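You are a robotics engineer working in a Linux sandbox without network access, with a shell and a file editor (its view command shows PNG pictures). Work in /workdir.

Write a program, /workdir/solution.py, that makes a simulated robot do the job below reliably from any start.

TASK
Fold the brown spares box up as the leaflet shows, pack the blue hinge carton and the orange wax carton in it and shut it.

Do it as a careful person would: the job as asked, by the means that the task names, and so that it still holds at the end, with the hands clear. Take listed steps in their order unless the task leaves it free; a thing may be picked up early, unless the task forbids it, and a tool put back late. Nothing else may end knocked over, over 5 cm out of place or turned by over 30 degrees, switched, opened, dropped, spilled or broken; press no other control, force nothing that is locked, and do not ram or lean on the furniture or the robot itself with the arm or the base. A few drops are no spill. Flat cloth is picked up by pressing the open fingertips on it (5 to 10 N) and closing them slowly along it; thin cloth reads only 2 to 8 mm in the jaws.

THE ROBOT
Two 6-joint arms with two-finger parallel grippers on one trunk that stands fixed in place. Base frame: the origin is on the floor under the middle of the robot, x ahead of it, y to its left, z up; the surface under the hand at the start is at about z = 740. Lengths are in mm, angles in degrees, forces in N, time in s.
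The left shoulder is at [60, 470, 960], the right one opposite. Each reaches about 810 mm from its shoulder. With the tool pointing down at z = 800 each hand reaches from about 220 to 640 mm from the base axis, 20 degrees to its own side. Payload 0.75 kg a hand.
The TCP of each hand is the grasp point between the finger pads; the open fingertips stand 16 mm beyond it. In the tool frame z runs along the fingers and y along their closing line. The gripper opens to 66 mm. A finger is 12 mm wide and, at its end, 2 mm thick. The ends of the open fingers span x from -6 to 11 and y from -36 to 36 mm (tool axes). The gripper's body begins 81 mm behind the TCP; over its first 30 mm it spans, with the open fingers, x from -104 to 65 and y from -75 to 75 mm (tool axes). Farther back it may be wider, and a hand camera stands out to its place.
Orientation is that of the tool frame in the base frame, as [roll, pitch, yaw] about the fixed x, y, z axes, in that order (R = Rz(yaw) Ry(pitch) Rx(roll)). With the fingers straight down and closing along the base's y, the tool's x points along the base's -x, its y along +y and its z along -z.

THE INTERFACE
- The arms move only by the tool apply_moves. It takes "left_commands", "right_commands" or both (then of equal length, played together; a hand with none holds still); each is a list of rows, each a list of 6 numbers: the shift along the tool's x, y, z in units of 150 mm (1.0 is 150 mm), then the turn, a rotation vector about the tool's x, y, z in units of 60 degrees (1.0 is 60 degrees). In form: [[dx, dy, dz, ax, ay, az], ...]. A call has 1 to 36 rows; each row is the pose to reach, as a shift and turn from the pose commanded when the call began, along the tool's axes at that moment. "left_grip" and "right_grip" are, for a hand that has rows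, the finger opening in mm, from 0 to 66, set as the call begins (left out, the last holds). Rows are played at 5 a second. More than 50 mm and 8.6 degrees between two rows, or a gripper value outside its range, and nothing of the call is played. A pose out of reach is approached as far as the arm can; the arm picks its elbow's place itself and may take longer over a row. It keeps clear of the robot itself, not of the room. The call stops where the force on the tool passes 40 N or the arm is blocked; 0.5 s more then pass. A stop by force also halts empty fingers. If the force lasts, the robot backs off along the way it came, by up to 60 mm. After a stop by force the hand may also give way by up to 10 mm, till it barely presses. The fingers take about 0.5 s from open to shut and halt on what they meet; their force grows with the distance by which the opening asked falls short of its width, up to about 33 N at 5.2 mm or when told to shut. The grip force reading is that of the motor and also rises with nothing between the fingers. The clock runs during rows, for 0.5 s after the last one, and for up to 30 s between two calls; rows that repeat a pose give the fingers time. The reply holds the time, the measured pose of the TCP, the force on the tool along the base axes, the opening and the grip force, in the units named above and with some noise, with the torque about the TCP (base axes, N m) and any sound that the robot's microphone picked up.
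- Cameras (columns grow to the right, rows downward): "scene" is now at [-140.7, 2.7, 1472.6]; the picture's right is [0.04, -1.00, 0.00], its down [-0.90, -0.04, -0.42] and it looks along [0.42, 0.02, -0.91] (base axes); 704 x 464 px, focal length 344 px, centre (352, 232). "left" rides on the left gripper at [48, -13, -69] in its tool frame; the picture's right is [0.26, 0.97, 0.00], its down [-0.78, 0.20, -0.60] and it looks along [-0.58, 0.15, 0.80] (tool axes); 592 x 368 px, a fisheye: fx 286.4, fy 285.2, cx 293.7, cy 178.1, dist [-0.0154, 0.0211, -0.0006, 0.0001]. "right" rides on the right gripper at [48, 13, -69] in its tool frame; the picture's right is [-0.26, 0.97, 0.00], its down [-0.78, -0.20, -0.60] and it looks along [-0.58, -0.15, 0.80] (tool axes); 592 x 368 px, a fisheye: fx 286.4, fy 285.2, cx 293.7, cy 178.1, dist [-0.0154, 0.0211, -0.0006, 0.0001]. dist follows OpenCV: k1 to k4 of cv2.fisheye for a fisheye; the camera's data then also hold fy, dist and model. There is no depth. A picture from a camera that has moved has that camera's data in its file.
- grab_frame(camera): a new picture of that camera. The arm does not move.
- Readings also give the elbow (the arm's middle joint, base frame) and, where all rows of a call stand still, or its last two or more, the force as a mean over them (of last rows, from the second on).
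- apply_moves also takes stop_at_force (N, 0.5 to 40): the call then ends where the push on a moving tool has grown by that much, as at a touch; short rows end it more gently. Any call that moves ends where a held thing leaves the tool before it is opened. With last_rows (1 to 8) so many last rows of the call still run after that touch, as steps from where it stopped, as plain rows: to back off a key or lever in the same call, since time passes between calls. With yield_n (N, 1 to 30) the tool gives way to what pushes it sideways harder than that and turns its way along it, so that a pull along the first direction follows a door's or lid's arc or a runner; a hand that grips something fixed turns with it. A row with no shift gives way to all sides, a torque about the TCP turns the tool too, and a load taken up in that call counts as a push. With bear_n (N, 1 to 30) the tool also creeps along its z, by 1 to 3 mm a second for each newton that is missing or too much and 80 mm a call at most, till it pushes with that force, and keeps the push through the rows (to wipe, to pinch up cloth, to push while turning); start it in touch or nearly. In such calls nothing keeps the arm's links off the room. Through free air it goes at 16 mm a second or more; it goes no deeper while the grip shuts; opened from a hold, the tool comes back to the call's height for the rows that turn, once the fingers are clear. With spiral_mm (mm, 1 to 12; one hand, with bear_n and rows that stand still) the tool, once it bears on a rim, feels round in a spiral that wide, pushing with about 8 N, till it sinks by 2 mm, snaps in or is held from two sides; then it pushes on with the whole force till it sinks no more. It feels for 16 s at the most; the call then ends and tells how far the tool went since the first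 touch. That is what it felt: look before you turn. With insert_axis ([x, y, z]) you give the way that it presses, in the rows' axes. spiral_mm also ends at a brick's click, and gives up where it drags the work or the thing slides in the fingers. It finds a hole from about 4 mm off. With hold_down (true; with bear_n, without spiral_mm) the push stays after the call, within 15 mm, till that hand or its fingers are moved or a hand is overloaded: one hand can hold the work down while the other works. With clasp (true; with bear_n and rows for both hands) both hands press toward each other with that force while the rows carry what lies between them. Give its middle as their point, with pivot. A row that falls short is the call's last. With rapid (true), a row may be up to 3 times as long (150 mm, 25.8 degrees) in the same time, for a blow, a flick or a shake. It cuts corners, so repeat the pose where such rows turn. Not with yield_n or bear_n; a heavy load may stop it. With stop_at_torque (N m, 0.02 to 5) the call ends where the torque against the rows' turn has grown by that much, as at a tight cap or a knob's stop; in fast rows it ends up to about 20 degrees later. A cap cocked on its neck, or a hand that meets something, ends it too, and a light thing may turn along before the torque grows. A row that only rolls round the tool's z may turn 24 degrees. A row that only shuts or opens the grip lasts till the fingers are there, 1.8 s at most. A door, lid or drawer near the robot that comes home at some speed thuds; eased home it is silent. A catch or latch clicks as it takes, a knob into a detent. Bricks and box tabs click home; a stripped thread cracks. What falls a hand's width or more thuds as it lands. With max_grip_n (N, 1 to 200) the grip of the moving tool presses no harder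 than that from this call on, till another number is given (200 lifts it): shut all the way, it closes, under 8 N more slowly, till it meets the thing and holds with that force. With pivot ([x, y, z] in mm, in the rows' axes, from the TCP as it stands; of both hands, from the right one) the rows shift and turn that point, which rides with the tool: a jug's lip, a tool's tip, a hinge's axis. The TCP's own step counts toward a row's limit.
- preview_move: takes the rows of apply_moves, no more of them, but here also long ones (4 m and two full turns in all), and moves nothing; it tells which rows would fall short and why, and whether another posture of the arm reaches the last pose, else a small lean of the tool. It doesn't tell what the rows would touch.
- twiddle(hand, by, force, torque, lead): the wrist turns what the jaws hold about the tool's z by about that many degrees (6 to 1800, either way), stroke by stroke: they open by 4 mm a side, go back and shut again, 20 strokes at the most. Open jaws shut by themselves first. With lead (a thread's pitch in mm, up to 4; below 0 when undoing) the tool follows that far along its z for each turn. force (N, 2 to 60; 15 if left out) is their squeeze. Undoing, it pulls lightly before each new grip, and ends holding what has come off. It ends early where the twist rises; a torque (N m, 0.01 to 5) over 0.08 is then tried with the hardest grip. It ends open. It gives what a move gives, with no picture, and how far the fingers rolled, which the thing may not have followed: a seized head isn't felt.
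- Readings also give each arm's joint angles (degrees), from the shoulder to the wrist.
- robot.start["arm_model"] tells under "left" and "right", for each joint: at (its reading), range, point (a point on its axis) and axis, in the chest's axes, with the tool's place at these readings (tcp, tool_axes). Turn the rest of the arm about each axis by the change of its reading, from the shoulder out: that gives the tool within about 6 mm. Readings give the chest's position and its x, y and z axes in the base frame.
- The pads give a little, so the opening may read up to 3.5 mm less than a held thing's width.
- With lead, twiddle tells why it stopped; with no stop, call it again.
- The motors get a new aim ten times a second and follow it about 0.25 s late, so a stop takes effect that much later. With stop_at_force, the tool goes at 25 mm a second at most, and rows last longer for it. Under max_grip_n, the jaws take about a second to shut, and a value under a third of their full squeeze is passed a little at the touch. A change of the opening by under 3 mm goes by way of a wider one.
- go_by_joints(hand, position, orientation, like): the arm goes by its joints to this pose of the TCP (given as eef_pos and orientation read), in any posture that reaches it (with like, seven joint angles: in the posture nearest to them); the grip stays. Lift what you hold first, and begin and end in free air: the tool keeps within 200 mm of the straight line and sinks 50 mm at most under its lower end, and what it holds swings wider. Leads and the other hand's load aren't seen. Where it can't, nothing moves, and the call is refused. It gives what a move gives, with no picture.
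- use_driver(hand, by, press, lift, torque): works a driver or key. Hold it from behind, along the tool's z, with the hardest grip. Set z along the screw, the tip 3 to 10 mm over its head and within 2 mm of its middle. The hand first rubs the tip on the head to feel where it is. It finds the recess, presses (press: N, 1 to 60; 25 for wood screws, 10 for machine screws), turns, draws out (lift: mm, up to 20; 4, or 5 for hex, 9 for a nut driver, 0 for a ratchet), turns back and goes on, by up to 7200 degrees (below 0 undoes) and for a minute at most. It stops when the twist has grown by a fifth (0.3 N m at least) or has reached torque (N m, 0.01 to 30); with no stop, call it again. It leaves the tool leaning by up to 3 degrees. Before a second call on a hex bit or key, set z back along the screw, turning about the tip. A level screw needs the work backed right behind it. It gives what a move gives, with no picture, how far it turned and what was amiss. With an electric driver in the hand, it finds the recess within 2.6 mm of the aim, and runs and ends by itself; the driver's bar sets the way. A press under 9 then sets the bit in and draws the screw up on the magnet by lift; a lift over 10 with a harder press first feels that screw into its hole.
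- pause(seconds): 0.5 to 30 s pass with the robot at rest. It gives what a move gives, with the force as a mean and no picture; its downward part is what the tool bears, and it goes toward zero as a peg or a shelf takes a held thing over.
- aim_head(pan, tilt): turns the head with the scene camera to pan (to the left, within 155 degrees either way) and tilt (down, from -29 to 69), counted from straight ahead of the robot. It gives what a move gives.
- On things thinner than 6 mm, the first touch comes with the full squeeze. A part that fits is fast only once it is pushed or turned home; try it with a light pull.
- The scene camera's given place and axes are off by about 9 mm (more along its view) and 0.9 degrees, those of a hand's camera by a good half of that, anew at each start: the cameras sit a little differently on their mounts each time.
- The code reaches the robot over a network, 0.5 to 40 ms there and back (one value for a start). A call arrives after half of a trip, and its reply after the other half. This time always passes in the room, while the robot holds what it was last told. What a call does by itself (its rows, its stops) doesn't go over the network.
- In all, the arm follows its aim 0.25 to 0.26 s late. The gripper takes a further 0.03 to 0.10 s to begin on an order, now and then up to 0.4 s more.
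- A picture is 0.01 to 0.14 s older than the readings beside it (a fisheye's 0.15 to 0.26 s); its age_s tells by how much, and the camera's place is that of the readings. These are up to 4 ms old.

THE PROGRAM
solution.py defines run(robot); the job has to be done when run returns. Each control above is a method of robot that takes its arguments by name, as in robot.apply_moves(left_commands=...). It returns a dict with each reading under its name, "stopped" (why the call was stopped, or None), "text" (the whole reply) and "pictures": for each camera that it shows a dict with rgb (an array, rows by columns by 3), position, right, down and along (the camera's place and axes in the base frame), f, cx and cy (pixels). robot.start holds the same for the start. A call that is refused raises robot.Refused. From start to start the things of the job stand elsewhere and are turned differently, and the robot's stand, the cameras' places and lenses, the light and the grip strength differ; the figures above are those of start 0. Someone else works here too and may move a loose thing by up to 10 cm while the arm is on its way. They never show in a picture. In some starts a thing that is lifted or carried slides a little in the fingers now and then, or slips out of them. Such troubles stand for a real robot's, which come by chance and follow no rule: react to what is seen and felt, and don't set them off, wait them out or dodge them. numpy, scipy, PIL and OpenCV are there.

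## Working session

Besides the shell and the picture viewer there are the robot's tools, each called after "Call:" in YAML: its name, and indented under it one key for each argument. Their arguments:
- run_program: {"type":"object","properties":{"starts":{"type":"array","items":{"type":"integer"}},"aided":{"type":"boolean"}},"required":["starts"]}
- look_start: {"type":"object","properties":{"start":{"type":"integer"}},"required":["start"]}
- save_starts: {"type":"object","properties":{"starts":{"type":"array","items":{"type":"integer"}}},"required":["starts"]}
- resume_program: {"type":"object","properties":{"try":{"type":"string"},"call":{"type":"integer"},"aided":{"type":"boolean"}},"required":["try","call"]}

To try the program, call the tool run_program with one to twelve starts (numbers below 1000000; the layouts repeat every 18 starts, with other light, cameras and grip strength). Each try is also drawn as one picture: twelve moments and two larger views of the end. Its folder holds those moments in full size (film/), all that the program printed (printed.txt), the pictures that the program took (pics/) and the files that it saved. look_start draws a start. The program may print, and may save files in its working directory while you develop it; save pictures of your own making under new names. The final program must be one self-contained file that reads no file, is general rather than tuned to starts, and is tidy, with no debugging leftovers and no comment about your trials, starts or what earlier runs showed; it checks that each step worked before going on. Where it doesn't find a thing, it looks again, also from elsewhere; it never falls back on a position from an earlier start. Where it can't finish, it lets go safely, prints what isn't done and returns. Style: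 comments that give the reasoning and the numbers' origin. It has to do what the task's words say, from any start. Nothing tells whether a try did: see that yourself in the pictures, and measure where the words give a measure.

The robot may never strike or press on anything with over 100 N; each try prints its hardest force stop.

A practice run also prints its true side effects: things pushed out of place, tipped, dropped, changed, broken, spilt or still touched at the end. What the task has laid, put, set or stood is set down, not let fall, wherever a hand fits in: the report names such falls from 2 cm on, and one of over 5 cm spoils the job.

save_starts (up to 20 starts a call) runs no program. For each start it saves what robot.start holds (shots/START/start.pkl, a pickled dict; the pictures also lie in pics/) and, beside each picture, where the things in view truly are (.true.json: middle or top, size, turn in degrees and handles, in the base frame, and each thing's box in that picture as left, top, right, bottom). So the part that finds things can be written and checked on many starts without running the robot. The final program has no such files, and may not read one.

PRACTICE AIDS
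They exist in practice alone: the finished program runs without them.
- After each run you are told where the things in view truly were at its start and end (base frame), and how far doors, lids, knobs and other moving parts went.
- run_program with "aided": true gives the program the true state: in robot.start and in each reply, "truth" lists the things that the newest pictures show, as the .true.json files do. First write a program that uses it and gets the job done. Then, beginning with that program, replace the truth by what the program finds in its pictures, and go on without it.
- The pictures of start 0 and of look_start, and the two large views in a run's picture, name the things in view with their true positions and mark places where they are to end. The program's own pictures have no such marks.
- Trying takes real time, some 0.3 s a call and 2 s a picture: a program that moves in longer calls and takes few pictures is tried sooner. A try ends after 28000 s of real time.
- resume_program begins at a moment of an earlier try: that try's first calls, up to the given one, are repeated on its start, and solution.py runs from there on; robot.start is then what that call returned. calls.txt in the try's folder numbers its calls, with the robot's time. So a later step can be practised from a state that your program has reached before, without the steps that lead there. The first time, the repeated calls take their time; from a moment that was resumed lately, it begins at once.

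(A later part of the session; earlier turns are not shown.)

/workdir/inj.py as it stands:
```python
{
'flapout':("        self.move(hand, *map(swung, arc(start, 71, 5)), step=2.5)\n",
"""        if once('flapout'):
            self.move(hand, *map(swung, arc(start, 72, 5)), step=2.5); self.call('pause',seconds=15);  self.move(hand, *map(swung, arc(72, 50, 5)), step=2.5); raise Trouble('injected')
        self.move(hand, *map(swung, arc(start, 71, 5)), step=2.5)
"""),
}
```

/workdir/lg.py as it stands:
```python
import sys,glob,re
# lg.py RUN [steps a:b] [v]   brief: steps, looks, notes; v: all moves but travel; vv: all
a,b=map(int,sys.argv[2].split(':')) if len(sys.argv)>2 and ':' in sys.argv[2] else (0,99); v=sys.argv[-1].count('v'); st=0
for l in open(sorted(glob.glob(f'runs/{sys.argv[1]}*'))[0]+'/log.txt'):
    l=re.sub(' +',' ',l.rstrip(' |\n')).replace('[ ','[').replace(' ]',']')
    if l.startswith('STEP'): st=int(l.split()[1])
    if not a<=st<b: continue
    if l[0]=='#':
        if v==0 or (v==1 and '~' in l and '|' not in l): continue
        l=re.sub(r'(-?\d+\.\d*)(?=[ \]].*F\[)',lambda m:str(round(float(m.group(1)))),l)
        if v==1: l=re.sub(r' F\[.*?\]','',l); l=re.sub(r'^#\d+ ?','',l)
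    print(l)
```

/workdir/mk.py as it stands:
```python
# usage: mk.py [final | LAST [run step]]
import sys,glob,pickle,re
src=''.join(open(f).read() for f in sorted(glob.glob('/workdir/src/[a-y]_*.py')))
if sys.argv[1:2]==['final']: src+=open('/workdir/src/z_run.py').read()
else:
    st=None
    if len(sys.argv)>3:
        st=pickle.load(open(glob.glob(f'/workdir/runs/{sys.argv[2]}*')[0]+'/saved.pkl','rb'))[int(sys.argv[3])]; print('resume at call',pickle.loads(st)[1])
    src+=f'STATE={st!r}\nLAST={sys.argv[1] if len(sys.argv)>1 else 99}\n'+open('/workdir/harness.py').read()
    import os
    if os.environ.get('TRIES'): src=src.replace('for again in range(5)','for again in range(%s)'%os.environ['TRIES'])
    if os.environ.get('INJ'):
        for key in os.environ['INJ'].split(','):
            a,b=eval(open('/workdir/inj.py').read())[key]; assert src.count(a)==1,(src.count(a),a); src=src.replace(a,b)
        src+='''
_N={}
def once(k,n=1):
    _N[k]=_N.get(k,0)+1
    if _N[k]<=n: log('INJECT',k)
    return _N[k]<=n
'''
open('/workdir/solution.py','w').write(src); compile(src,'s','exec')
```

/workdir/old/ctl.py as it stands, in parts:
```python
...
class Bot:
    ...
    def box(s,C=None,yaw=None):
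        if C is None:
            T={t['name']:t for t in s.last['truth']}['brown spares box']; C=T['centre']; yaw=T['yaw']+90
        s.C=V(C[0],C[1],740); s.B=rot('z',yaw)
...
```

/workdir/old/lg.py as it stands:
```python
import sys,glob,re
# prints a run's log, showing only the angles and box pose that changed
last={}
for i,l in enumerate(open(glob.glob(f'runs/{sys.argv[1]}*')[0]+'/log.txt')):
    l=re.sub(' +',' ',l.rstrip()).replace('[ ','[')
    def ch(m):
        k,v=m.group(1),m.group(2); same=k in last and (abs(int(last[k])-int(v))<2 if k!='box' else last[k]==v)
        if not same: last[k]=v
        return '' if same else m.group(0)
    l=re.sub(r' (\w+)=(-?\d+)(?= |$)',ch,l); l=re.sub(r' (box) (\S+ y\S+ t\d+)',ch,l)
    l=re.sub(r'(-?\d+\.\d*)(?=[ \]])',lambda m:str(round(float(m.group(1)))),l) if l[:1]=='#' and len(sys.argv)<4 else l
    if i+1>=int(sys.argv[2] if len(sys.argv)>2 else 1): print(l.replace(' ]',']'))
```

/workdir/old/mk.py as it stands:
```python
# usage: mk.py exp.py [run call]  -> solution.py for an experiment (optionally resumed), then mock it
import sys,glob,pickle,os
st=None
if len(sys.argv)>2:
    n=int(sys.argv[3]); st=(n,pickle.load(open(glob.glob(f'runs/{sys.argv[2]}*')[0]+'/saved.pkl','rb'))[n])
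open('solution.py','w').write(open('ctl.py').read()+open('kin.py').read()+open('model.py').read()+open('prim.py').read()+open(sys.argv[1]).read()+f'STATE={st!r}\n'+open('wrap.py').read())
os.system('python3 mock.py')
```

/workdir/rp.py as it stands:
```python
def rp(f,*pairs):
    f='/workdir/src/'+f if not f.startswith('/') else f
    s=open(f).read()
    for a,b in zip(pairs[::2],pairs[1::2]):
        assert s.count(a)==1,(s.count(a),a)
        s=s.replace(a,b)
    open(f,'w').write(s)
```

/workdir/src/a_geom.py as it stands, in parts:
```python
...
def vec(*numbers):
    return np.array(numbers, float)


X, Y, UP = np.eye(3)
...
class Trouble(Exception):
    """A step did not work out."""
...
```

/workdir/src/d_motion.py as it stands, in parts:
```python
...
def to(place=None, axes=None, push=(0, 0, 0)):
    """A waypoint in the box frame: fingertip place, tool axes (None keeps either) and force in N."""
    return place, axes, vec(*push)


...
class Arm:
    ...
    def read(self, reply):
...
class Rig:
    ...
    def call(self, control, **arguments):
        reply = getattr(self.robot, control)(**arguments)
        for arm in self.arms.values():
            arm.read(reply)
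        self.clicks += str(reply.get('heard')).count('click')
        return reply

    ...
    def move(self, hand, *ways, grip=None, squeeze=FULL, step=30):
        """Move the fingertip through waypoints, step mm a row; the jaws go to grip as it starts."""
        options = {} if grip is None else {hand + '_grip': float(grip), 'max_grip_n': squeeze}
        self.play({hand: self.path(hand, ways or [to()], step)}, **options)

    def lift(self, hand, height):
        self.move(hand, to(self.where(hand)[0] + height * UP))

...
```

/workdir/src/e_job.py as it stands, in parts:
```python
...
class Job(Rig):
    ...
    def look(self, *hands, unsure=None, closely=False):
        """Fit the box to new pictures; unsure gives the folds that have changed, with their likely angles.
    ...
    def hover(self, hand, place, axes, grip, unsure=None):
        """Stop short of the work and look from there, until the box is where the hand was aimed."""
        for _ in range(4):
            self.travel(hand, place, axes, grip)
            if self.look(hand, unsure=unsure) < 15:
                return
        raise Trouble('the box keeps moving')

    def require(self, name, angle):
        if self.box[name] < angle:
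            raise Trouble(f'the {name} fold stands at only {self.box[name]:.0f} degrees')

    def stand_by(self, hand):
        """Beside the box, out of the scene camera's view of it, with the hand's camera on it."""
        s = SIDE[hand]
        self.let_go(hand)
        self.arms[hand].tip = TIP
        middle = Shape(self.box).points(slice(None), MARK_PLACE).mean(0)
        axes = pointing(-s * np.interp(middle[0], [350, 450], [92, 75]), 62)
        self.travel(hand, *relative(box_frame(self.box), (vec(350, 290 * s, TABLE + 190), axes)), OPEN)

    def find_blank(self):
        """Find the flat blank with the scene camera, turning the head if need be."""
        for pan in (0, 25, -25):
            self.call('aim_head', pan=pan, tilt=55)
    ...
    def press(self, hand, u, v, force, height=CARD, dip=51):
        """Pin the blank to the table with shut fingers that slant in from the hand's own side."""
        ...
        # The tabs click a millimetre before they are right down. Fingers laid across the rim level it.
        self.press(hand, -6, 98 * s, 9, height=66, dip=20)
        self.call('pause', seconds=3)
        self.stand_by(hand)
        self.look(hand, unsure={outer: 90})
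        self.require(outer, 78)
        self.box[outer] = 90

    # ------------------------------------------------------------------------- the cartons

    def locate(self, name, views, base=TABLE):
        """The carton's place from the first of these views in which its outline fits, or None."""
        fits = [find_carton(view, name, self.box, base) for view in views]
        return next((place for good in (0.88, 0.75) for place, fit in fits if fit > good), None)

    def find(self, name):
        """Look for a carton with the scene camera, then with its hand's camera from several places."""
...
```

Call:
resume_program:
  try: "078_start27"
  call: 299
  aided: true

```text
start 27: the program ran to its end; ended at 679 s after 72 calls; force stops 0; side effects: spares box front is still touched; picture: runs/079_start27/film.png
truly, at the start (base frame, mm): brown spares box middle [317.0, 32.0, 741.0], turned -120.0 degrees; blue hinge carton middle [416.0, 393.0, 749.0], turned 44.0 degrees; brown spares box inside top [321.0, 30.0, 743.0], turned -120.0 degrees; orange wax carton middle [350.0, -379.0, 749.0], turned 29.0 degrees; brown spares box right back ear middle [333.0, -134.0, 741.0], turned to 0.0 degrees (shut 90.0, open 0.0); brown spares box right outer wall middle [247.0, -89.0, 741.0], turned to 0.0 degrees (shut 90.0, open 0.0); brown spares box back wall middle [402.0, -18.0, 741.0], turned to -0.0 degrees (shut 90.0, open 0.0); brown spares box right wall top middle [230.0, -120.0, 741.0], turned to 0.0 degrees (shut 90.0, open 0.0); brown spares box right lid wing middle [426.0, -171.0, 741.0], turned to 0.0 degrees (shut 90.0, open 0.0); brown spares box right inner wall middle [212.0, -149.0, 741.0], turned to 0.0 degrees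 (shut 90.0, open 0.0); brown spares box lid middle [486.0, -66.0, 741.0], turned to -0.0 degrees (shut 90.0, open 0.0); brown spares box right front ear middle [166.0, -36.0, 741.0], turned to -0.0 degrees (shut 90.0, open 0.0); brown spares box front wall middle [233.0, 81.0, 741.0], turned to 0.0 degrees (shut 90.0, open 0.0); brown spares box left front ear middle [301.0, 197.0, 741.0], turned to -0.0 degrees (shut 90.0, open 0.0); brown spares box left outer wall middle [388.0, 153.0, 741.0], turned to 0.0 degrees (shut 90.0, open 0.0); brown spares box tuck flap middle [566.0, -112.0, 741.0], turned to -0.0 degrees (shut 90.0, open 0.0)
truly, at the end (base frame, mm): brown spares box middle [424.0, -2.0, 742.0], turned -91.0 degrees; blue hinge carton middle [320.0, 440.0, 749.0], turned -90.0 degrees; brown spares box inside top [428.0, -2.0, 743.0], turned -91.0 degrees; orange wax carton middle [286.0, -292.0, 749.0], turned 91.0 degrees; brown spares box right front ear middle [386.0, -106.0, 772.0], turned to 89.6 degrees (shut 90.0, open 0.0); brown spares box front wall middle [357.0, -1.0, 773.0], turned to 89.9 degrees (shut 90.0, open 0.0); brown spares box right inner wall middle [422.0, -103.0, 773.0], turned to 88.7 degrees (shut 90.0, open 0.0); brown spares box right wall top middle [422.0, -107.0, 804.0], turned to 90.6 degrees (shut 90.0, open 0.0); brown spares box right outer wall middle [422.0, -110.0, 773.0], turned to 89.6 degrees (shut 90.0, open 0.0); brown spares box right back ear middle [461.0, -107.0, 774.0], turned to 89.5 degrees (shut 90.0, open 0.0); brown spares box back wall middle [492.0, -3.0, 773.0], turned to 86.0 degrees (shut 90.0, open 0.0); brown spares box right lid wing middle [498.0, -123.0, 871.0], turned to -2.3 degrees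 (shut 90.0, open 0.0); brown spares box lid middle [499.0, -3.0, 869.0], turned to 0.4 degrees (shut 90.0, open 0.0); brown spares box left inner wall middle [425.0, 100.0, 773.0], turned to 89.2 degrees (shut 90.0, open 0.0); brown spares box left wall top middle [425.0, 103.0, 805.0], turned to 90.2 degrees (shut 90.0, open 0.0); brown spares box left outer wall middle [425.0, 107.0, 773.0], turned to 89.5 degrees (shut 90.0, open 0.0)
truly, parts that move: brown spares box right back ear turns from 90 (shut) to 0 (open) degrees: 0 at the start, -68.8 to 144.9 on the way, 89.5 at the end; brown spares box right outer wall turns from 90 (shut) to 0 (open) degrees: 0 at the start, -2.8 to 90.4 on the way, 89.6 at the end; brown spares box back wall turns from 90 (shut) to 0 (open) degrees: -0 at the start, -0.4 to 159.3 on the way, 86 at the end; brown spares box right wall top turns from 90 (shut) to 0 (open) degrees: 0 at the start, -0.7 to 98.8 on the way, 90.6 at the end; brown spares box right lid wing turns from 90 (shut) to 0 (open) degrees: 0 at the start, -15.2 to 14.1 on the way, -2.3 at the end; brown spares box right inner wall turns from 90 (shut) to 0 (open) degrees: 0 at the start, 0 to 110 on the way, 88.7 at the end; brown spares box lid turns from 90 (shut) to 0 (open) degrees: -0 at the start, -9.8 to 11.6 on the way, 0.4 at the end; brown spares box right front ear turns from 90 (shut) to 0 (open) degrees: -0 at the start, -75.2 to 147.8 on the way, 89.6 at the end
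```

```bash
cd /workdir; python3 lg.py 079 11:14 vv | grep -E "lock_side|NOTE|STOP|press|let_go:9" | cut -c1-130
```

```text
#300~lock_side:8 R[-4 -161 116] e[2 -1 1] F[10 8 -3] w28.0/0 | x=423 ri=12 lfe=82 front=90 rt=34 rw=-2 ro=46 lbe=79 rfe=87 rbe=81 
#301 lock_side:9 R[-5 -156 74] e[1 -2 0] F[1 1 4] w28.0/0 | rt=38
#302 lock_side:10 R[-3 -88 63] e[3 -3 0] F[-8 -9 8] w28.0/0 | ri=25 rt=83 ro=90 rfe=90 rbe=90
#303 lock_side:12 R[-1 -110 15] e[5 0 1] F[2 -1 8] w28.8/3 | ri=60 rt=99 back=86
#304 lock_side:18 R[-6 -107 18] e[0 -2 -6] F[12 16 -13] w8.4/25 | x=421 y=-2 yaw=-1 ri=110 rt=70
#305 lock_side:19 R[-6 -107 18] e[0 -2 -6] F[12 15 -13] w8.4/25
#306 lock_side:20 R[-5 -107 16] e[1 -1 6] F[-8 -8 26] w8.4/25 | ri=105 rt=75
#307 lock_side:18 R[-7 -108 19] e[-1 -3 -5] F[0 0 -12] w8.4/25
#308 lock_side:19 R[-6 -108 19] e[0 -3 -5] F[0 0 -12] w8.4/24
#309 lock_side:20 R[-4 -107 16] e[2 -1 6] F[-7 -7 24] w8.4/25
#310 lock_side:18 R[-7 -108 17] e[-1 -3 -6] F[0 0 -14] w8.4/25 | ri=103 rt=77
#311 lock_side:19 R[-7 -108 18] e[-1 -3 -6] F[4 5 -15] w8.4/25
#312 lock_side:20 R[-4 -107 16] e[2 -1 6] F[-6 -6 25] w8.4/25
#313 lock_side:18 R[-7 -108 18] e[-1 -3 -6] F[2 3 -14] w8.4/25 | ri=101 rt=80
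#314 lock_side:19 R[-7 -108 18] e[-1 -3 -6] F[2 4 -14] w8.4/25
NOTE 315 heard click, click
#315 lock_side:20 R[-4 -106 16] e[2 -1 6] F[-2 -1 24] w8.4/26
#316 lock_side:23 R[-7 -109 4] e[-1 -4 -6] F[3 3 0] w30.4/0
#317 lock_side:24 R[-5 -107 90] e[1 -1 0] F[-1 0 -7] w30.4/0
#319~press:5 R[3 -135 120] e[0 -1 0] F[-10 -4 4] w0.0/26
#320 press:10 R[-7 -95 66] e[-1 2 0] F[-6 -6 18] w0.0/25 | ri=90 rt=90
#322 let_go:9 R[4 -135 121] e[1 0 1] F[11 4 -7] w0.0/26
#354~lock_side:8 L[-5 161 115] e[1 1 0] F[12 -8 -4] w28.0/0
#355 lock_side:9 L[-6 154 74] e[0 0 0] F[3 -1 4] w28.0/0
#356 lock_side:10 L[-6 88 62] e[0 3 -2] F[-9 8 7] w28.0/0 | lfe=90 lo=90 lbe=90 lt=92 li=20
#357 lock_side:12 L[-4 109 13] e[2 -1 -1] F[-4 7 8] w28.8/4 | lt=99 li=60
#358 lock_side:18 L[-9 106 17] e[-3 1 -7] F[15 -17 -14] w8.4/18 | x=424 y=-2 yaw=-1 lt=69 li=111
#359 lock_side:19 L[-9 106 18] e[-3 1 -6] F[14 -16 -13] w8.4/18
NOTE 360 heard click, click
#360 lock_side:20 L[-8 106 14] e[-2 1 4] F[-2 1 22] w8.8/19 | lt=80 li=100
#361 lock_side:23 L[-10 109 4] e[-4 3 -6] F[-1 -1 2] w29.6/0
#362 lock_side:24 L[-6 106 91] e[0 1 1] F[-1 0 -8] w29.6/0
#364~press:5 L[1 135 119] e[-1 0 0] F[-11 3 4] w0.0/26
#365 press:10 L[-7 96 66] e[-1 -2 0] F[-9 5 18] w0.0/25 | lt=89 li=90
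#367 let_go:9 L[5 134 120] e[2 0 1] F[12 -4 -8] w0.0/25
```

```bash
cd /workdir && python3 - <<'E'
from rp import rp
rp('e_job.py',"""        for _ in range(5):
            # Rising while the jaws shut eases the tabs over the floor. Opened to the double wall's
            # thickness, the jaws then slide down it and take the tabs home.
            self.move(hand, to(vec(-6, 105 * s, 24)), grip=0, step=3)
            self.move(hand, to(), to(), grip=8)
            self.move(hand, to(vec(-6, 105.5 * s, 10), push=-8 * UP), step=3)
            if self.clicks >= 2:
                break
        self.move(hand, grip=30)
        self.lift(hand, 80)
""","""        for _ in range(5):
            # Rising while the jaws shut eases the tabs over the floor; bearing down works them into
            # their slots. Loosened to the double wall's thickness, the jaws then slide and wipe them home.
            self.move(hand, to(vec(-6, 105 * s, 24)), grip=0, step=3)
            self.move(hand, *[to(vec(-6, 105.5 * s, 10), push=-7 * UP)] * 12, step=3)
            if self.clicks < 2:
                self.move(hand, *[to(push=-6 * UP)] * 3, grip=9.5)
            if self.clicks >= 2:
                break
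        self.move(hand, to(vec(-6, 105 * s, 20)), grip=30)
        self.lift(hand, 70)
""")
E
python3 mk.py 14 078_start27 11
```

```text
resume at call 299
```

Call:
resume_program:
  try: "078_start27"
  call: 299
  aided: true

```text
start 27: the program ran to its end; ended at 744 s after 104 calls; force stops 0; side effects: spares box front is still touched; picture: runs/080_start27/film.png
truly, at the start (base frame, mm): brown spares box middle [317.0, 32.0, 741.0], turned -120.0 degrees; blue hinge carton middle [416.0, 393.0, 749.0], turned 44.0 degrees; brown spares box inside top [321.0, 30.0, 743.0], turned -120.0 degrees; orange wax carton middle [350.0, -379.0, 749.0], turned 29.0 degrees; brown spares box right back ear middle [333.0, -134.0, 741.0], turned to 0.0 degrees (shut 90.0, open 0.0); brown spares box right outer wall middle [247.0, -89.0, 741.0], turned to 0.0 degrees (shut 90.0, open 0.0); brown spares box back wall middle [402.0, -18.0, 741.0], turned to -0.0 degrees (shut 90.0, open 0.0); brown spares box right wall top middle [230.0, -120.0, 741.0], turned to 0.0 degrees (shut 90.0, open 0.0); brown spares box right lid wing middle [426.0, -171.0, 741.0], turned to 0.0 degrees (shut 90.0, open 0.0); brown spares box right inner wall middle [212.0, -149.0, 741.0], turned to 0.0 degrees (shut 90.0, open 0.0); brown spares box lid middle [486.0, -66.0, 741.0], turned to -0.0 degrees (shut 90.0, open 0.0); brown spares box right front ear middle [166.0, -36.0, 741.0], turned to -0.0 degrees (shut 90.0, open 0.0); brown spares box front wall middle [233.0, 81.0, 741.0], turned to 0.0 degrees (shut 90.0, open 0.0); brown spares box left front ear middle [301.0, 197.0, 741.0], turned to -0.0 degrees (shut 90.0, open 0.0); brown spares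 box left outer wall middle [388.0, 153.0, 741.0], turned to 0.0 degrees (shut 90.0, open 0.0); brown spares box tuck flap middle [566.0, -112.0, 741.0], turned to -0.0 degrees (shut 90.0, open 0.0)
truly, at the end (base frame, mm): brown spares box middle [422.0, 0.0, 742.0], turned -91.0 degrees; blue hinge carton middle [320.0, 440.0, 749.0], turned -90.0 degrees; brown spares box inside top [426.0, 0.0, 743.0], turned -91.0 degrees; orange wax carton middle [286.0, -292.0, 749.0], turned 91.0 degrees; brown spares box right front ear middle [384.0, -104.0, 772.0], turned to 89.6 degrees (shut 90.0, open 0.0); brown spares box front wall middle [355.0, 1.0, 773.0], turned to 90.1 degrees (shut 90.0, open 0.0); brown spares box right inner wall middle [420.0, -101.0, 773.0], turned to 87.3 degrees (shut 90.0, open 0.0); brown spares box right wall top middle [420.0, -105.0, 804.0], turned to 92.1 degrees (shut 90.0, open 0.0); brown spares box right outer wall middle [420.0, -108.0, 773.0], turned to 89.6 degrees (shut 90.0, open 0.0); brown spares box right back ear middle [459.0, -105.0, 774.0], turned to 89.6 degrees (shut 90.0, open 0.0); brown spares box back wall middle [490.0, -1.0, 773.0], turned to 86.0 degrees (shut 90.0, open 0.0); brown spares box right lid wing middle [496.0, -121.0, 871.0], turned to -2.4 degrees (shut 90.0, open 0.0); brown spares box lid middle [497.0, -1.0, 869.0], turned to 0.1 degrees (shut 90.0, open 0.0); brown spares box left inner wall middle [423.0, 102.0, 773.0], turned to 88.7 degrees (shut 90.0, open 0.0); brown spares box left wall top middle [423.0, 106.0, 805.0], turned to 90.6 degrees (shut 90.0, open 0.0); brown spares box left outer wall middle [423.0, 109.0, 773.0], turned to 89.6 degrees (shut 90.0, open 0.0)
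truly, parts that move: brown spares box right back ear turns from 90 (shut) to 0 (open) degrees: 0 at the start, 0 to 90.1 on the way, 89.6 at the end; brown spares box right outer wall turns from 90 (shut) to 0 (open) degrees: 0 at the start, 0 to 90.4 on the way, 89.6 at the end; brown spares box back wall turns from 90 (shut) to 0 (open) degrees: -0 at the start, -0 to 86 on the way, 86 at the end; brown spares box right wall top turns from 90 (shut) to 0 (open) degrees: 0 at the start, 0 to 98.8 on the way, 92.1 at the end; brown spares box right lid wing turns from 90 (shut) to 0 (open) degrees: 0 at the start, -2.4 to 0 on the way, -2.4 at the end; brown spares box right inner wall turns from 90 (shut) to 0 (open) degrees: 0 at the start, 0 to 110.6 on the way, 87.3 at the end; brown spares box lid turns from 90 (shut) to 0 (open) degrees: -0 at the start, -0 to 0.4 on the way, 0.1 at the end; brown spares box right front ear turns from 90 (shut) to 0 (open) degrees: -0 at the start, -0 to 90 on the way, 89.6 at the end
Trying to lock the left wall: the tabs have not clicked home
```

```bash
cd /workdir; python3 lg.py 080 11:14 vv | grep -E "lock_side|NOTE|STOP|press|let_go:9" | cut -c1-130
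```

```text
#300~lock_side:8 R[-4 -161 116] e[2 -1 1] F[11 8 -2] w28.0/0 | x=423 ri=12 lfe=82 front=90 rt=34 rw=-2 ro=46 lbe=79 rfe=87 rbe=81 
#301 lock_side:9 R[-5 -156 74] e[1 -3 0] F[1 2 4] w28.0/0 | rt=38
#302 lock_side:10 R[-3 -87 63] e[3 -2 0] F[-7 -7 7] w28.0/0 | ri=24 rt=84 ro=90 rfe=90 rbe=90
#303 lock_side:12 R[-2 -109 15] e[4 0 1] F[0 -3 9] w29.2/4 | ri=59 rt=99 back=86
#304 lock_side:18 R[-5 -107 19] e[1 -2 -6] F[12 14 -12] w8.4/17 | ri=111 rt=69
NOTE 305 heard click, click
#305 lock_side:19 R[-4 -107 15] e[2 -1 5] F[-3 -2 21] w8.4/18 | ri=100 rt=80
#306 lock_side:24 R[-5 -107 21] e[1 -2 1] F[3 5 -6] w29.6/0
#307 lock_side:25 R[-5 -105 90] e[1 0 0] F[0 1 -7] w29.6/0
#309~press:5 R[3 -134 119] e[0 0 -1] F[-10 -4 4] w0.0/26
#310 press:10 R[-7 -96 66] e[-1 2 0] F[-9 -7 18] w0.0/25 | ri=88 rt=92
#312 let_go:9 R[5 -135 122] e[2 -1 2] F[12 4 -8] w0.0/26
#344~lock_side:8 L[-6 162 115] e[0 2 0] F[13 -8 -3] w27.6/0
#345 lock_side:9 L[-6 154 74] e[0 0 0] F[3 -2 5] w27.6/0
#346 lock_side:10 L[-6 87 62] e[0 2 -1] F[-8 8 7] w27.6/1 | lfe=90 lo=90 lbe=90 lt=90 li=20
#347 lock_side:12 L[-4 109 15] e[2 0 1] F[2 0 8] w28.8/4 | lt=99 li=60
#348 lock_side:18 L[-8 106 18] e[-2 1 -6] F[15 -17 -14] w8.0/33 | lt=70 li=110
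#349 lock_side:19 L[-7 107 18] e[-1 1 8] F[-8 6 28] w8.0/33 | lt=72 li=108
#350 lock_side:21 L[-10 107 4] e[-4 2 -6] F[-4 3 7] w10.4/2 | lt=76 li=104
#351 lock_side:18 L[-11 108 13] e[-5 3 -11] F[3 -3 -16] w8.4/33 | y=1 yaw=-1 tilt=2 lt=74 li=106
#352 lock_side:19 L[-9 107 3] e[-3 2 -7] F[1 -4 12] w8.0/33 | tilt=0 lt=77 li=104
#353 lock_side:21 L[-9 107 3] e[-3 2 -6] F[0 0 8] w9.6/1 | y=-1
#354 lock_side:18 L[-10 108 12] e[-4 3 -12] F[2 -3 -17] w8.0/32 | y=1 tilt=2
#355 lock_side:19 L[-9 107 3] e[-3 2 -7] F[-3 2 10] w8.0/31 | y=-1 yaw=-1 tilt=0
#356 lock_side:21 L[-9 108 3] e[-3 2 -7] F[0 0 7] w10.0/1 | lt=78 li=102
#357 lock_side:18 L[-11 109 13] e[-5 4 -11] F[6 -6 -16] w8.0/34 | x=423 y=1 tilt=2 lt=76 li=104
#358 lock_side:19 L[-9 108 3] e[-4 2 -7] F[4 -6 9] w8.0/32 | tilt=0 lt=78 li=102
#359 lock_side:21 L[-10 108 4] e[-4 2 -6] F[-6 4 7] w10.0/1
#360 lock_side:18 L[-9 109 15] e[-3 4 -9] F[11 -12 -16] w8.4/33 | tilt=3
#361 lock_side:19 L[-9 108 3] e[-3 2 -7] F[-3 1 8] w8.0/33 | y=-1 tilt=0
#362 lock_side:21 L[-9 108 4] e[-4 2 -6] F[-7 5 8] w9.6/0 | lt=80 li=101
#363 lock_side:24 L[-6 107 18] e[0 2 -2] F[1 -1 -8] w30.4/0
#364 lock_side:25 L[-5 106 89] e[1 1 -1] F[1 0 -7] w30.4/0
#387~lock_side:8 L[-6 160 114] e[0 0 -1] F[-9 6 1] w28.0/0
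#388 lock_side:9 L[-5 152 75] e[1 -1 1] F[3 -2 4] w28.0/0
#389 lock_side:10 L[-8 89 57] e[-2 4 -6] F[-9 8 4] w28.0/0
NOTE 390 heard click, click
#390 lock_side:12 L[-4 111 13] e[2 1 -1] F[1 4 5] w28.8/2 | lt=81 li=98
#391 lock_side:18 L[-7 107 16] e[-1 2 -8] F[13 -14 -14] w8.0/34
#392 lock_side:19 L[-7 108 11] e[-1 2 1] F[-3 2 20] w8.0/33
#393 lock_side:24 L[-6 106 20] e[0 1 0] F[0 -1 -7] w30.4/0
#394 lock_side:25 L[-6 105 90] e[0 0 0] F[0 0 -7] w30.4/0
#396~press:5 L[3 136 119] e[0 1 -1] F[-11 3 4] w0.0/25
#397 press:10 L[-8 96 66] e[-2 -2 0] F[-9 6 18] w0.0/24 | lt=91 li=90
#399 let_go:9 L[3 136 123] e[0 1 3] F[12 -5 -7] w0.0/25
```

```bash
cd /workdir && python3 - <<'E'
from rp import rp
s=open('src/e_job.py').read()
a=s.index("        for _ in range(5):\n            # Rising while"); b=s.index("    # ------------------------------------------------------------------------- the cartons")
rp('e_job.py',s[a:b],"""        for _ in range(4):
            # Rising while the jaws shut eases the tabs over the floor. At half the full squeeze the
            # outer finger can then slip, so that the inner one takes the tabs down into their slots.
            self.move(hand, to(vec(-6, 105 * s, 25)), grip=0, squeeze=15, step=1.5)
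            self.move(hand, *[to(vec(-6, 105.5 * s, 10), push=-7 * UP)] * 8, step=3)
            if self.clicks >= 2:
                break
        self.move(hand, to(vec(-6, 105 * s, 20)), grip=30)
        self.lift(hand, 70)
        self.box.update(dict.fromkeys((outer, top, inner, f'{hand} front ear', f'{hand} back ear'), 90))
        self.stand_by(hand)
        self.look(hand, unsure={outer: 90})
        self.require(outer, 78)
        # The tabs click a millimetre before they are right down. Fingers laid across the rim level it.
        self.box[outer] = 90
        self.press(hand, -6, 98 * s, 9, height=66, dip=20)
        self.call('pause', seconds=3)
        self.stand_by(hand)
        if not self.clicks:
            raise Trouble('the tabs have not clicked home')

""")
E
python3 mk.py 14 078_start27 11
```

```text
resume at call 299
```

Call:
resume_program:
  try: "078_start27"
  call: 299
  aided: true

```text
start 27: the program ran to its end; ended at 668 s after 61 calls; force stops 0; side effects: spares box front is still touched; picture: runs/081_start27/film.png
truly, at the start (base frame, mm): brown spares box middle [317.0, 32.0, 741.0], turned -120.0 degrees; blue hinge carton middle [416.0, 393.0, 749.0], turned 44.0 degrees; brown spares box inside top [321.0, 30.0, 743.0], turned -120.0 degrees; orange wax carton middle [350.0, -379.0, 749.0], turned 29.0 degrees; brown spares box right back ear middle [333.0, -134.0, 741.0], turned to 0.0 degrees (shut 90.0, open 0.0); brown spares box right outer wall middle [247.0, -89.0, 741.0], turned to 0.0 degrees (shut 90.0, open 0.0); brown spares box back wall middle [402.0, -18.0, 741.0], turned to -0.0 degrees (shut 90.0, open 0.0); brown spares box right wall top middle [230.0, -120.0, 741.0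], turned to 0.0 degrees (shut 90.0, open 0.0); brown spares box right lid wing middle [426.0, -171.0, 741.0], turned to 0.0 degrees (shut 90.0, open 0.0); brown spares box right inner wall middle [212.0, -149.0, 741.0], turned to 0.0 degrees (shut 90.0, open 0.0); brown spares box lid middle [486.0, -66.0, 741.0], turned to -0.0 degrees (shut 90.0, open 0.0); brown spares box right front ear middle [166.0, -36.0, 741.0], turned to -0.0 degrees (shut 90.0, open 0.0); brown spares box front wall middle [233.0, 81.0, 741.0], turned to 0.0 degrees (shut 90.0, open 0.0); brown spares box left front ear middle [301.0, 197.0, 741.0], turned to -0.0 degrees (shut 90.0, open 0.0); brown spares box left outer wall middle [388.0, 153.0, 741.0], turned to 0.0 degrees (shut 90.0, open 0.0); brown spares box tuck flap middle [566.0, -112.0, 741.0], turned to -0.0 degrees (shut 90.0, open 0.0)
truly, at the end (base frame, mm): brown spares box middle [423.0, -3.0, 742.0], turned -91.0 degrees; blue hinge carton middle [320.0, 440.0, 749.0], turned -90.0 degrees; brown spares box inside top [427.0, -3.0, 743.0], turned -91.0 degrees; orange wax carton middle [286.0, -292.0, 749.0], turned 91.0 degrees; brown spares box front wall middle [356.0, -1.0, 773.0], turned to 90.8 degrees (shut 90.0, open 0.0); brown spares box right inner wall middle [420.0, -104.0, 773.0], turned to 86.0 degrees (shut 90.0, open 0.0); brown spares box right outer wall middle [420.0, -111.0, 773.0], turned to 89.6 degrees (shut 90.0, open 0.0); brown spares box right wall top middle [420.0, -108.0, 804.0], turned to 93.3 degrees (shut 90.0, open 0.0); brown spares box right back ear middle [459.0, -109.0, 774.0], turned to 89.6 degrees (shut 90.0, open 0.0); brown spares box back wall middle [491.0, -4.0, 773.0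], turned to 86.0 degrees (shut 90.0, open 0.0); brown spares box right lid wing middle [496.0, -125.0, 871.0], turned to -2.3 degrees (shut 90.0, open 0.0); brown spares box lid middle [497.0, -4.0, 869.0], turned to 0.4 degrees (shut 90.0, open 0.0); brown spares box left inner wall middle [425.0, 99.0, 773.0], turned to 86.9 degrees (shut 90.0, open 0.0); brown spares box left wall top middle [425.0, 103.0, 804.0], turned to 92.4 degrees (shut 90.0, open 0.0); brown spares box left outer wall middle [425.0, 106.0, 773.0], turned to 89.6 degrees (shut 90.0, open 0.0); brown spares box tuck flap middle [503.0, -4.0, 962.0], turned to -0.0 degrees (shut 90.0, open 0.0)
truly, parts that move: brown spares box right back ear turns from 90 (shut) to 0 (open) degrees: 0 at the start, 0 to 90 on the way, 89.6 at the end; brown spares box right outer wall turns from 90 (shut) to 0 (open) degrees: 0 at the start, 0 to 90.4 on the way, 89.6 at the end; brown spares box back wall turns from 90 (shut) to 0 (open) degrees: -0 at the start, -0 to 86 on the way, 86 at the end; brown spares box right wall top turns from 90 (shut) to 0 (open) degrees: 0 at the start, 0 to 98.9 on the way, 93.3 at the end; brown spares box right lid wing turns from 90 (shut) to 0 (open) degrees: 0 at the start, -2.3 to 0 on the way, -2.3 at the end; brown spares box right inner wall turns from 90 (shut) to 0 (open) degrees: 0 at the start, 0 to 102 on the way, 86 at the end; brown spares box lid turns from 90 (shut) to 0 (open) degrees: -0 at the start, -0 to 0.5 on the way, 0.4 at the end; brown spares box right front ear turns from 90 (shut) to 0 (open) degrees: -0 at the start, -0 to 90 on the way, 89.6 at the end
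```

```bash
cd /workdir; python3 lg.py 081 11:14 vv | grep -E "lock_side|NOTE|STOP|press|let_go:9" | cut -c1-130
```

```text
#300~lock_side:8 R[-4 -161 116] e[2 -1 1] F[11 8 -2] w28.0/0 | x=423 ri=12 lfe=82 front=90 rt=34 rw=-2 ro=46 lbe=79 rfe=87 rbe=81 
#301 lock_side:9 R[-5 -155 74] e[1 -2 0] F[1 2 4] w28.0/0 | rt=38
#302 lock_side:10 R[-4 -87 63] e[2 -3 -1] F[-8 -8 8] w28.0/0 | ri=25 rt=84 ro=90 rfe=90 rbe=90
#303 lock_side:12 R[-1 -110 15] e[5 0 2] F[2 -1 8] w29.2/4 | ri=59 rt=99 back=86
#304 lock_side:18 R[-6 -105 20] e[0 0 -5] F[8 12 -11] w14.0/9 | x=421 y=-2 yaw=-1 tilt=2 ri=102 rt=72
NOTE 305 heard click, click
#305 lock_side:19 R[-4 -107 12] e[2 -2 2] F[-4 -4 18] w8.4/14 | tilt=0 ri=100 rt=81
#306 lock_side:22 R[-4 -107 22] e[2 -2 2] F[5 5 -7] w29.6/0
#307 lock_side:23 R[-5 -106 90] e[1 -1 0] F[0 0 -7] w29.6/0
#312~press:5 R[2 -134 119] e[0 1 -1] F[-10 -4 4] w0.0/26
#313 press:10 R[-6 -96 66] e[0 2 0] F[-7 -5 18] w0.0/26 | ri=87 rt=92
#315 let_go:9 R[5 -136 121] e[3 -1 2] F[11 5 -7] w0.0/26
#344~lock_side:8 L[-5 161 115] e[1 1 0] F[12 -8 -3] w28.0/0
#345 lock_side:9 L[-6 153 74] e[0 0 0] F[3 -1 4] w28.0/0
#346 lock_side:10 L[-6 87 61] e[0 2 -2] F[-7 7 6] w28.0/0 | lfe=90 lo=90 lbe=90 lt=90 li=20
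#347 lock_side:12 L[-5 109 15] e[1 -1 1] F[1 2 8] w28.8/4 | lt=99 li=60
#348 lock_side:18 L[-9 106 20] e[-3 1 -5] F[15 -17 -11] w10.8/6 | tilt=2 lt=69 li=108
NOTE 349 heard click, click
#349 lock_side:19 L[-6 106 12] e[0 1 2] F[-3 2 18] w8.4/15 | tilt=0 lt=80 li=100
#350 lock_side:22 L[-7 106 21] e[-1 1 1] F[1 -2 -8] w29.6/0
#351 lock_side:23 L[-7 107 91] e[-1 2 1] F[-1 0 -7] w29.6/0
#356~press:5 L[3 135 119] e[0 0 -1] F[-11 4 4] w0.0/23
#357 press:10 L[-6 95 66] e[0 -3 0] F[-9 6 19] w0.0/23 | lt=92 li=88
#359 let_go:9 L[5 134 121] e[2 0 1] F[13 -4 -7] w0.0/22
```

```bash
cd /workdir && ls && wc -l src/*.py
```

```text
calib.pkl
ct.py
cv.py
dv.py
ev.py
harness.py
inj.py
kin.py
lg.py
mk.py
mock.py
model.py
mont.py
old
pics
replay.py
rp.py
runs
shots
solution.py
src
start0
t.py
t2.py
t3.py
t4.py
v
  154 src/a_geom.py
  129 src/b_box.py
  327 src/c_vision.py
  213 src/d_motion.py
  860 src/e_job.py
    8 src/z_run.py
 1691 total
```

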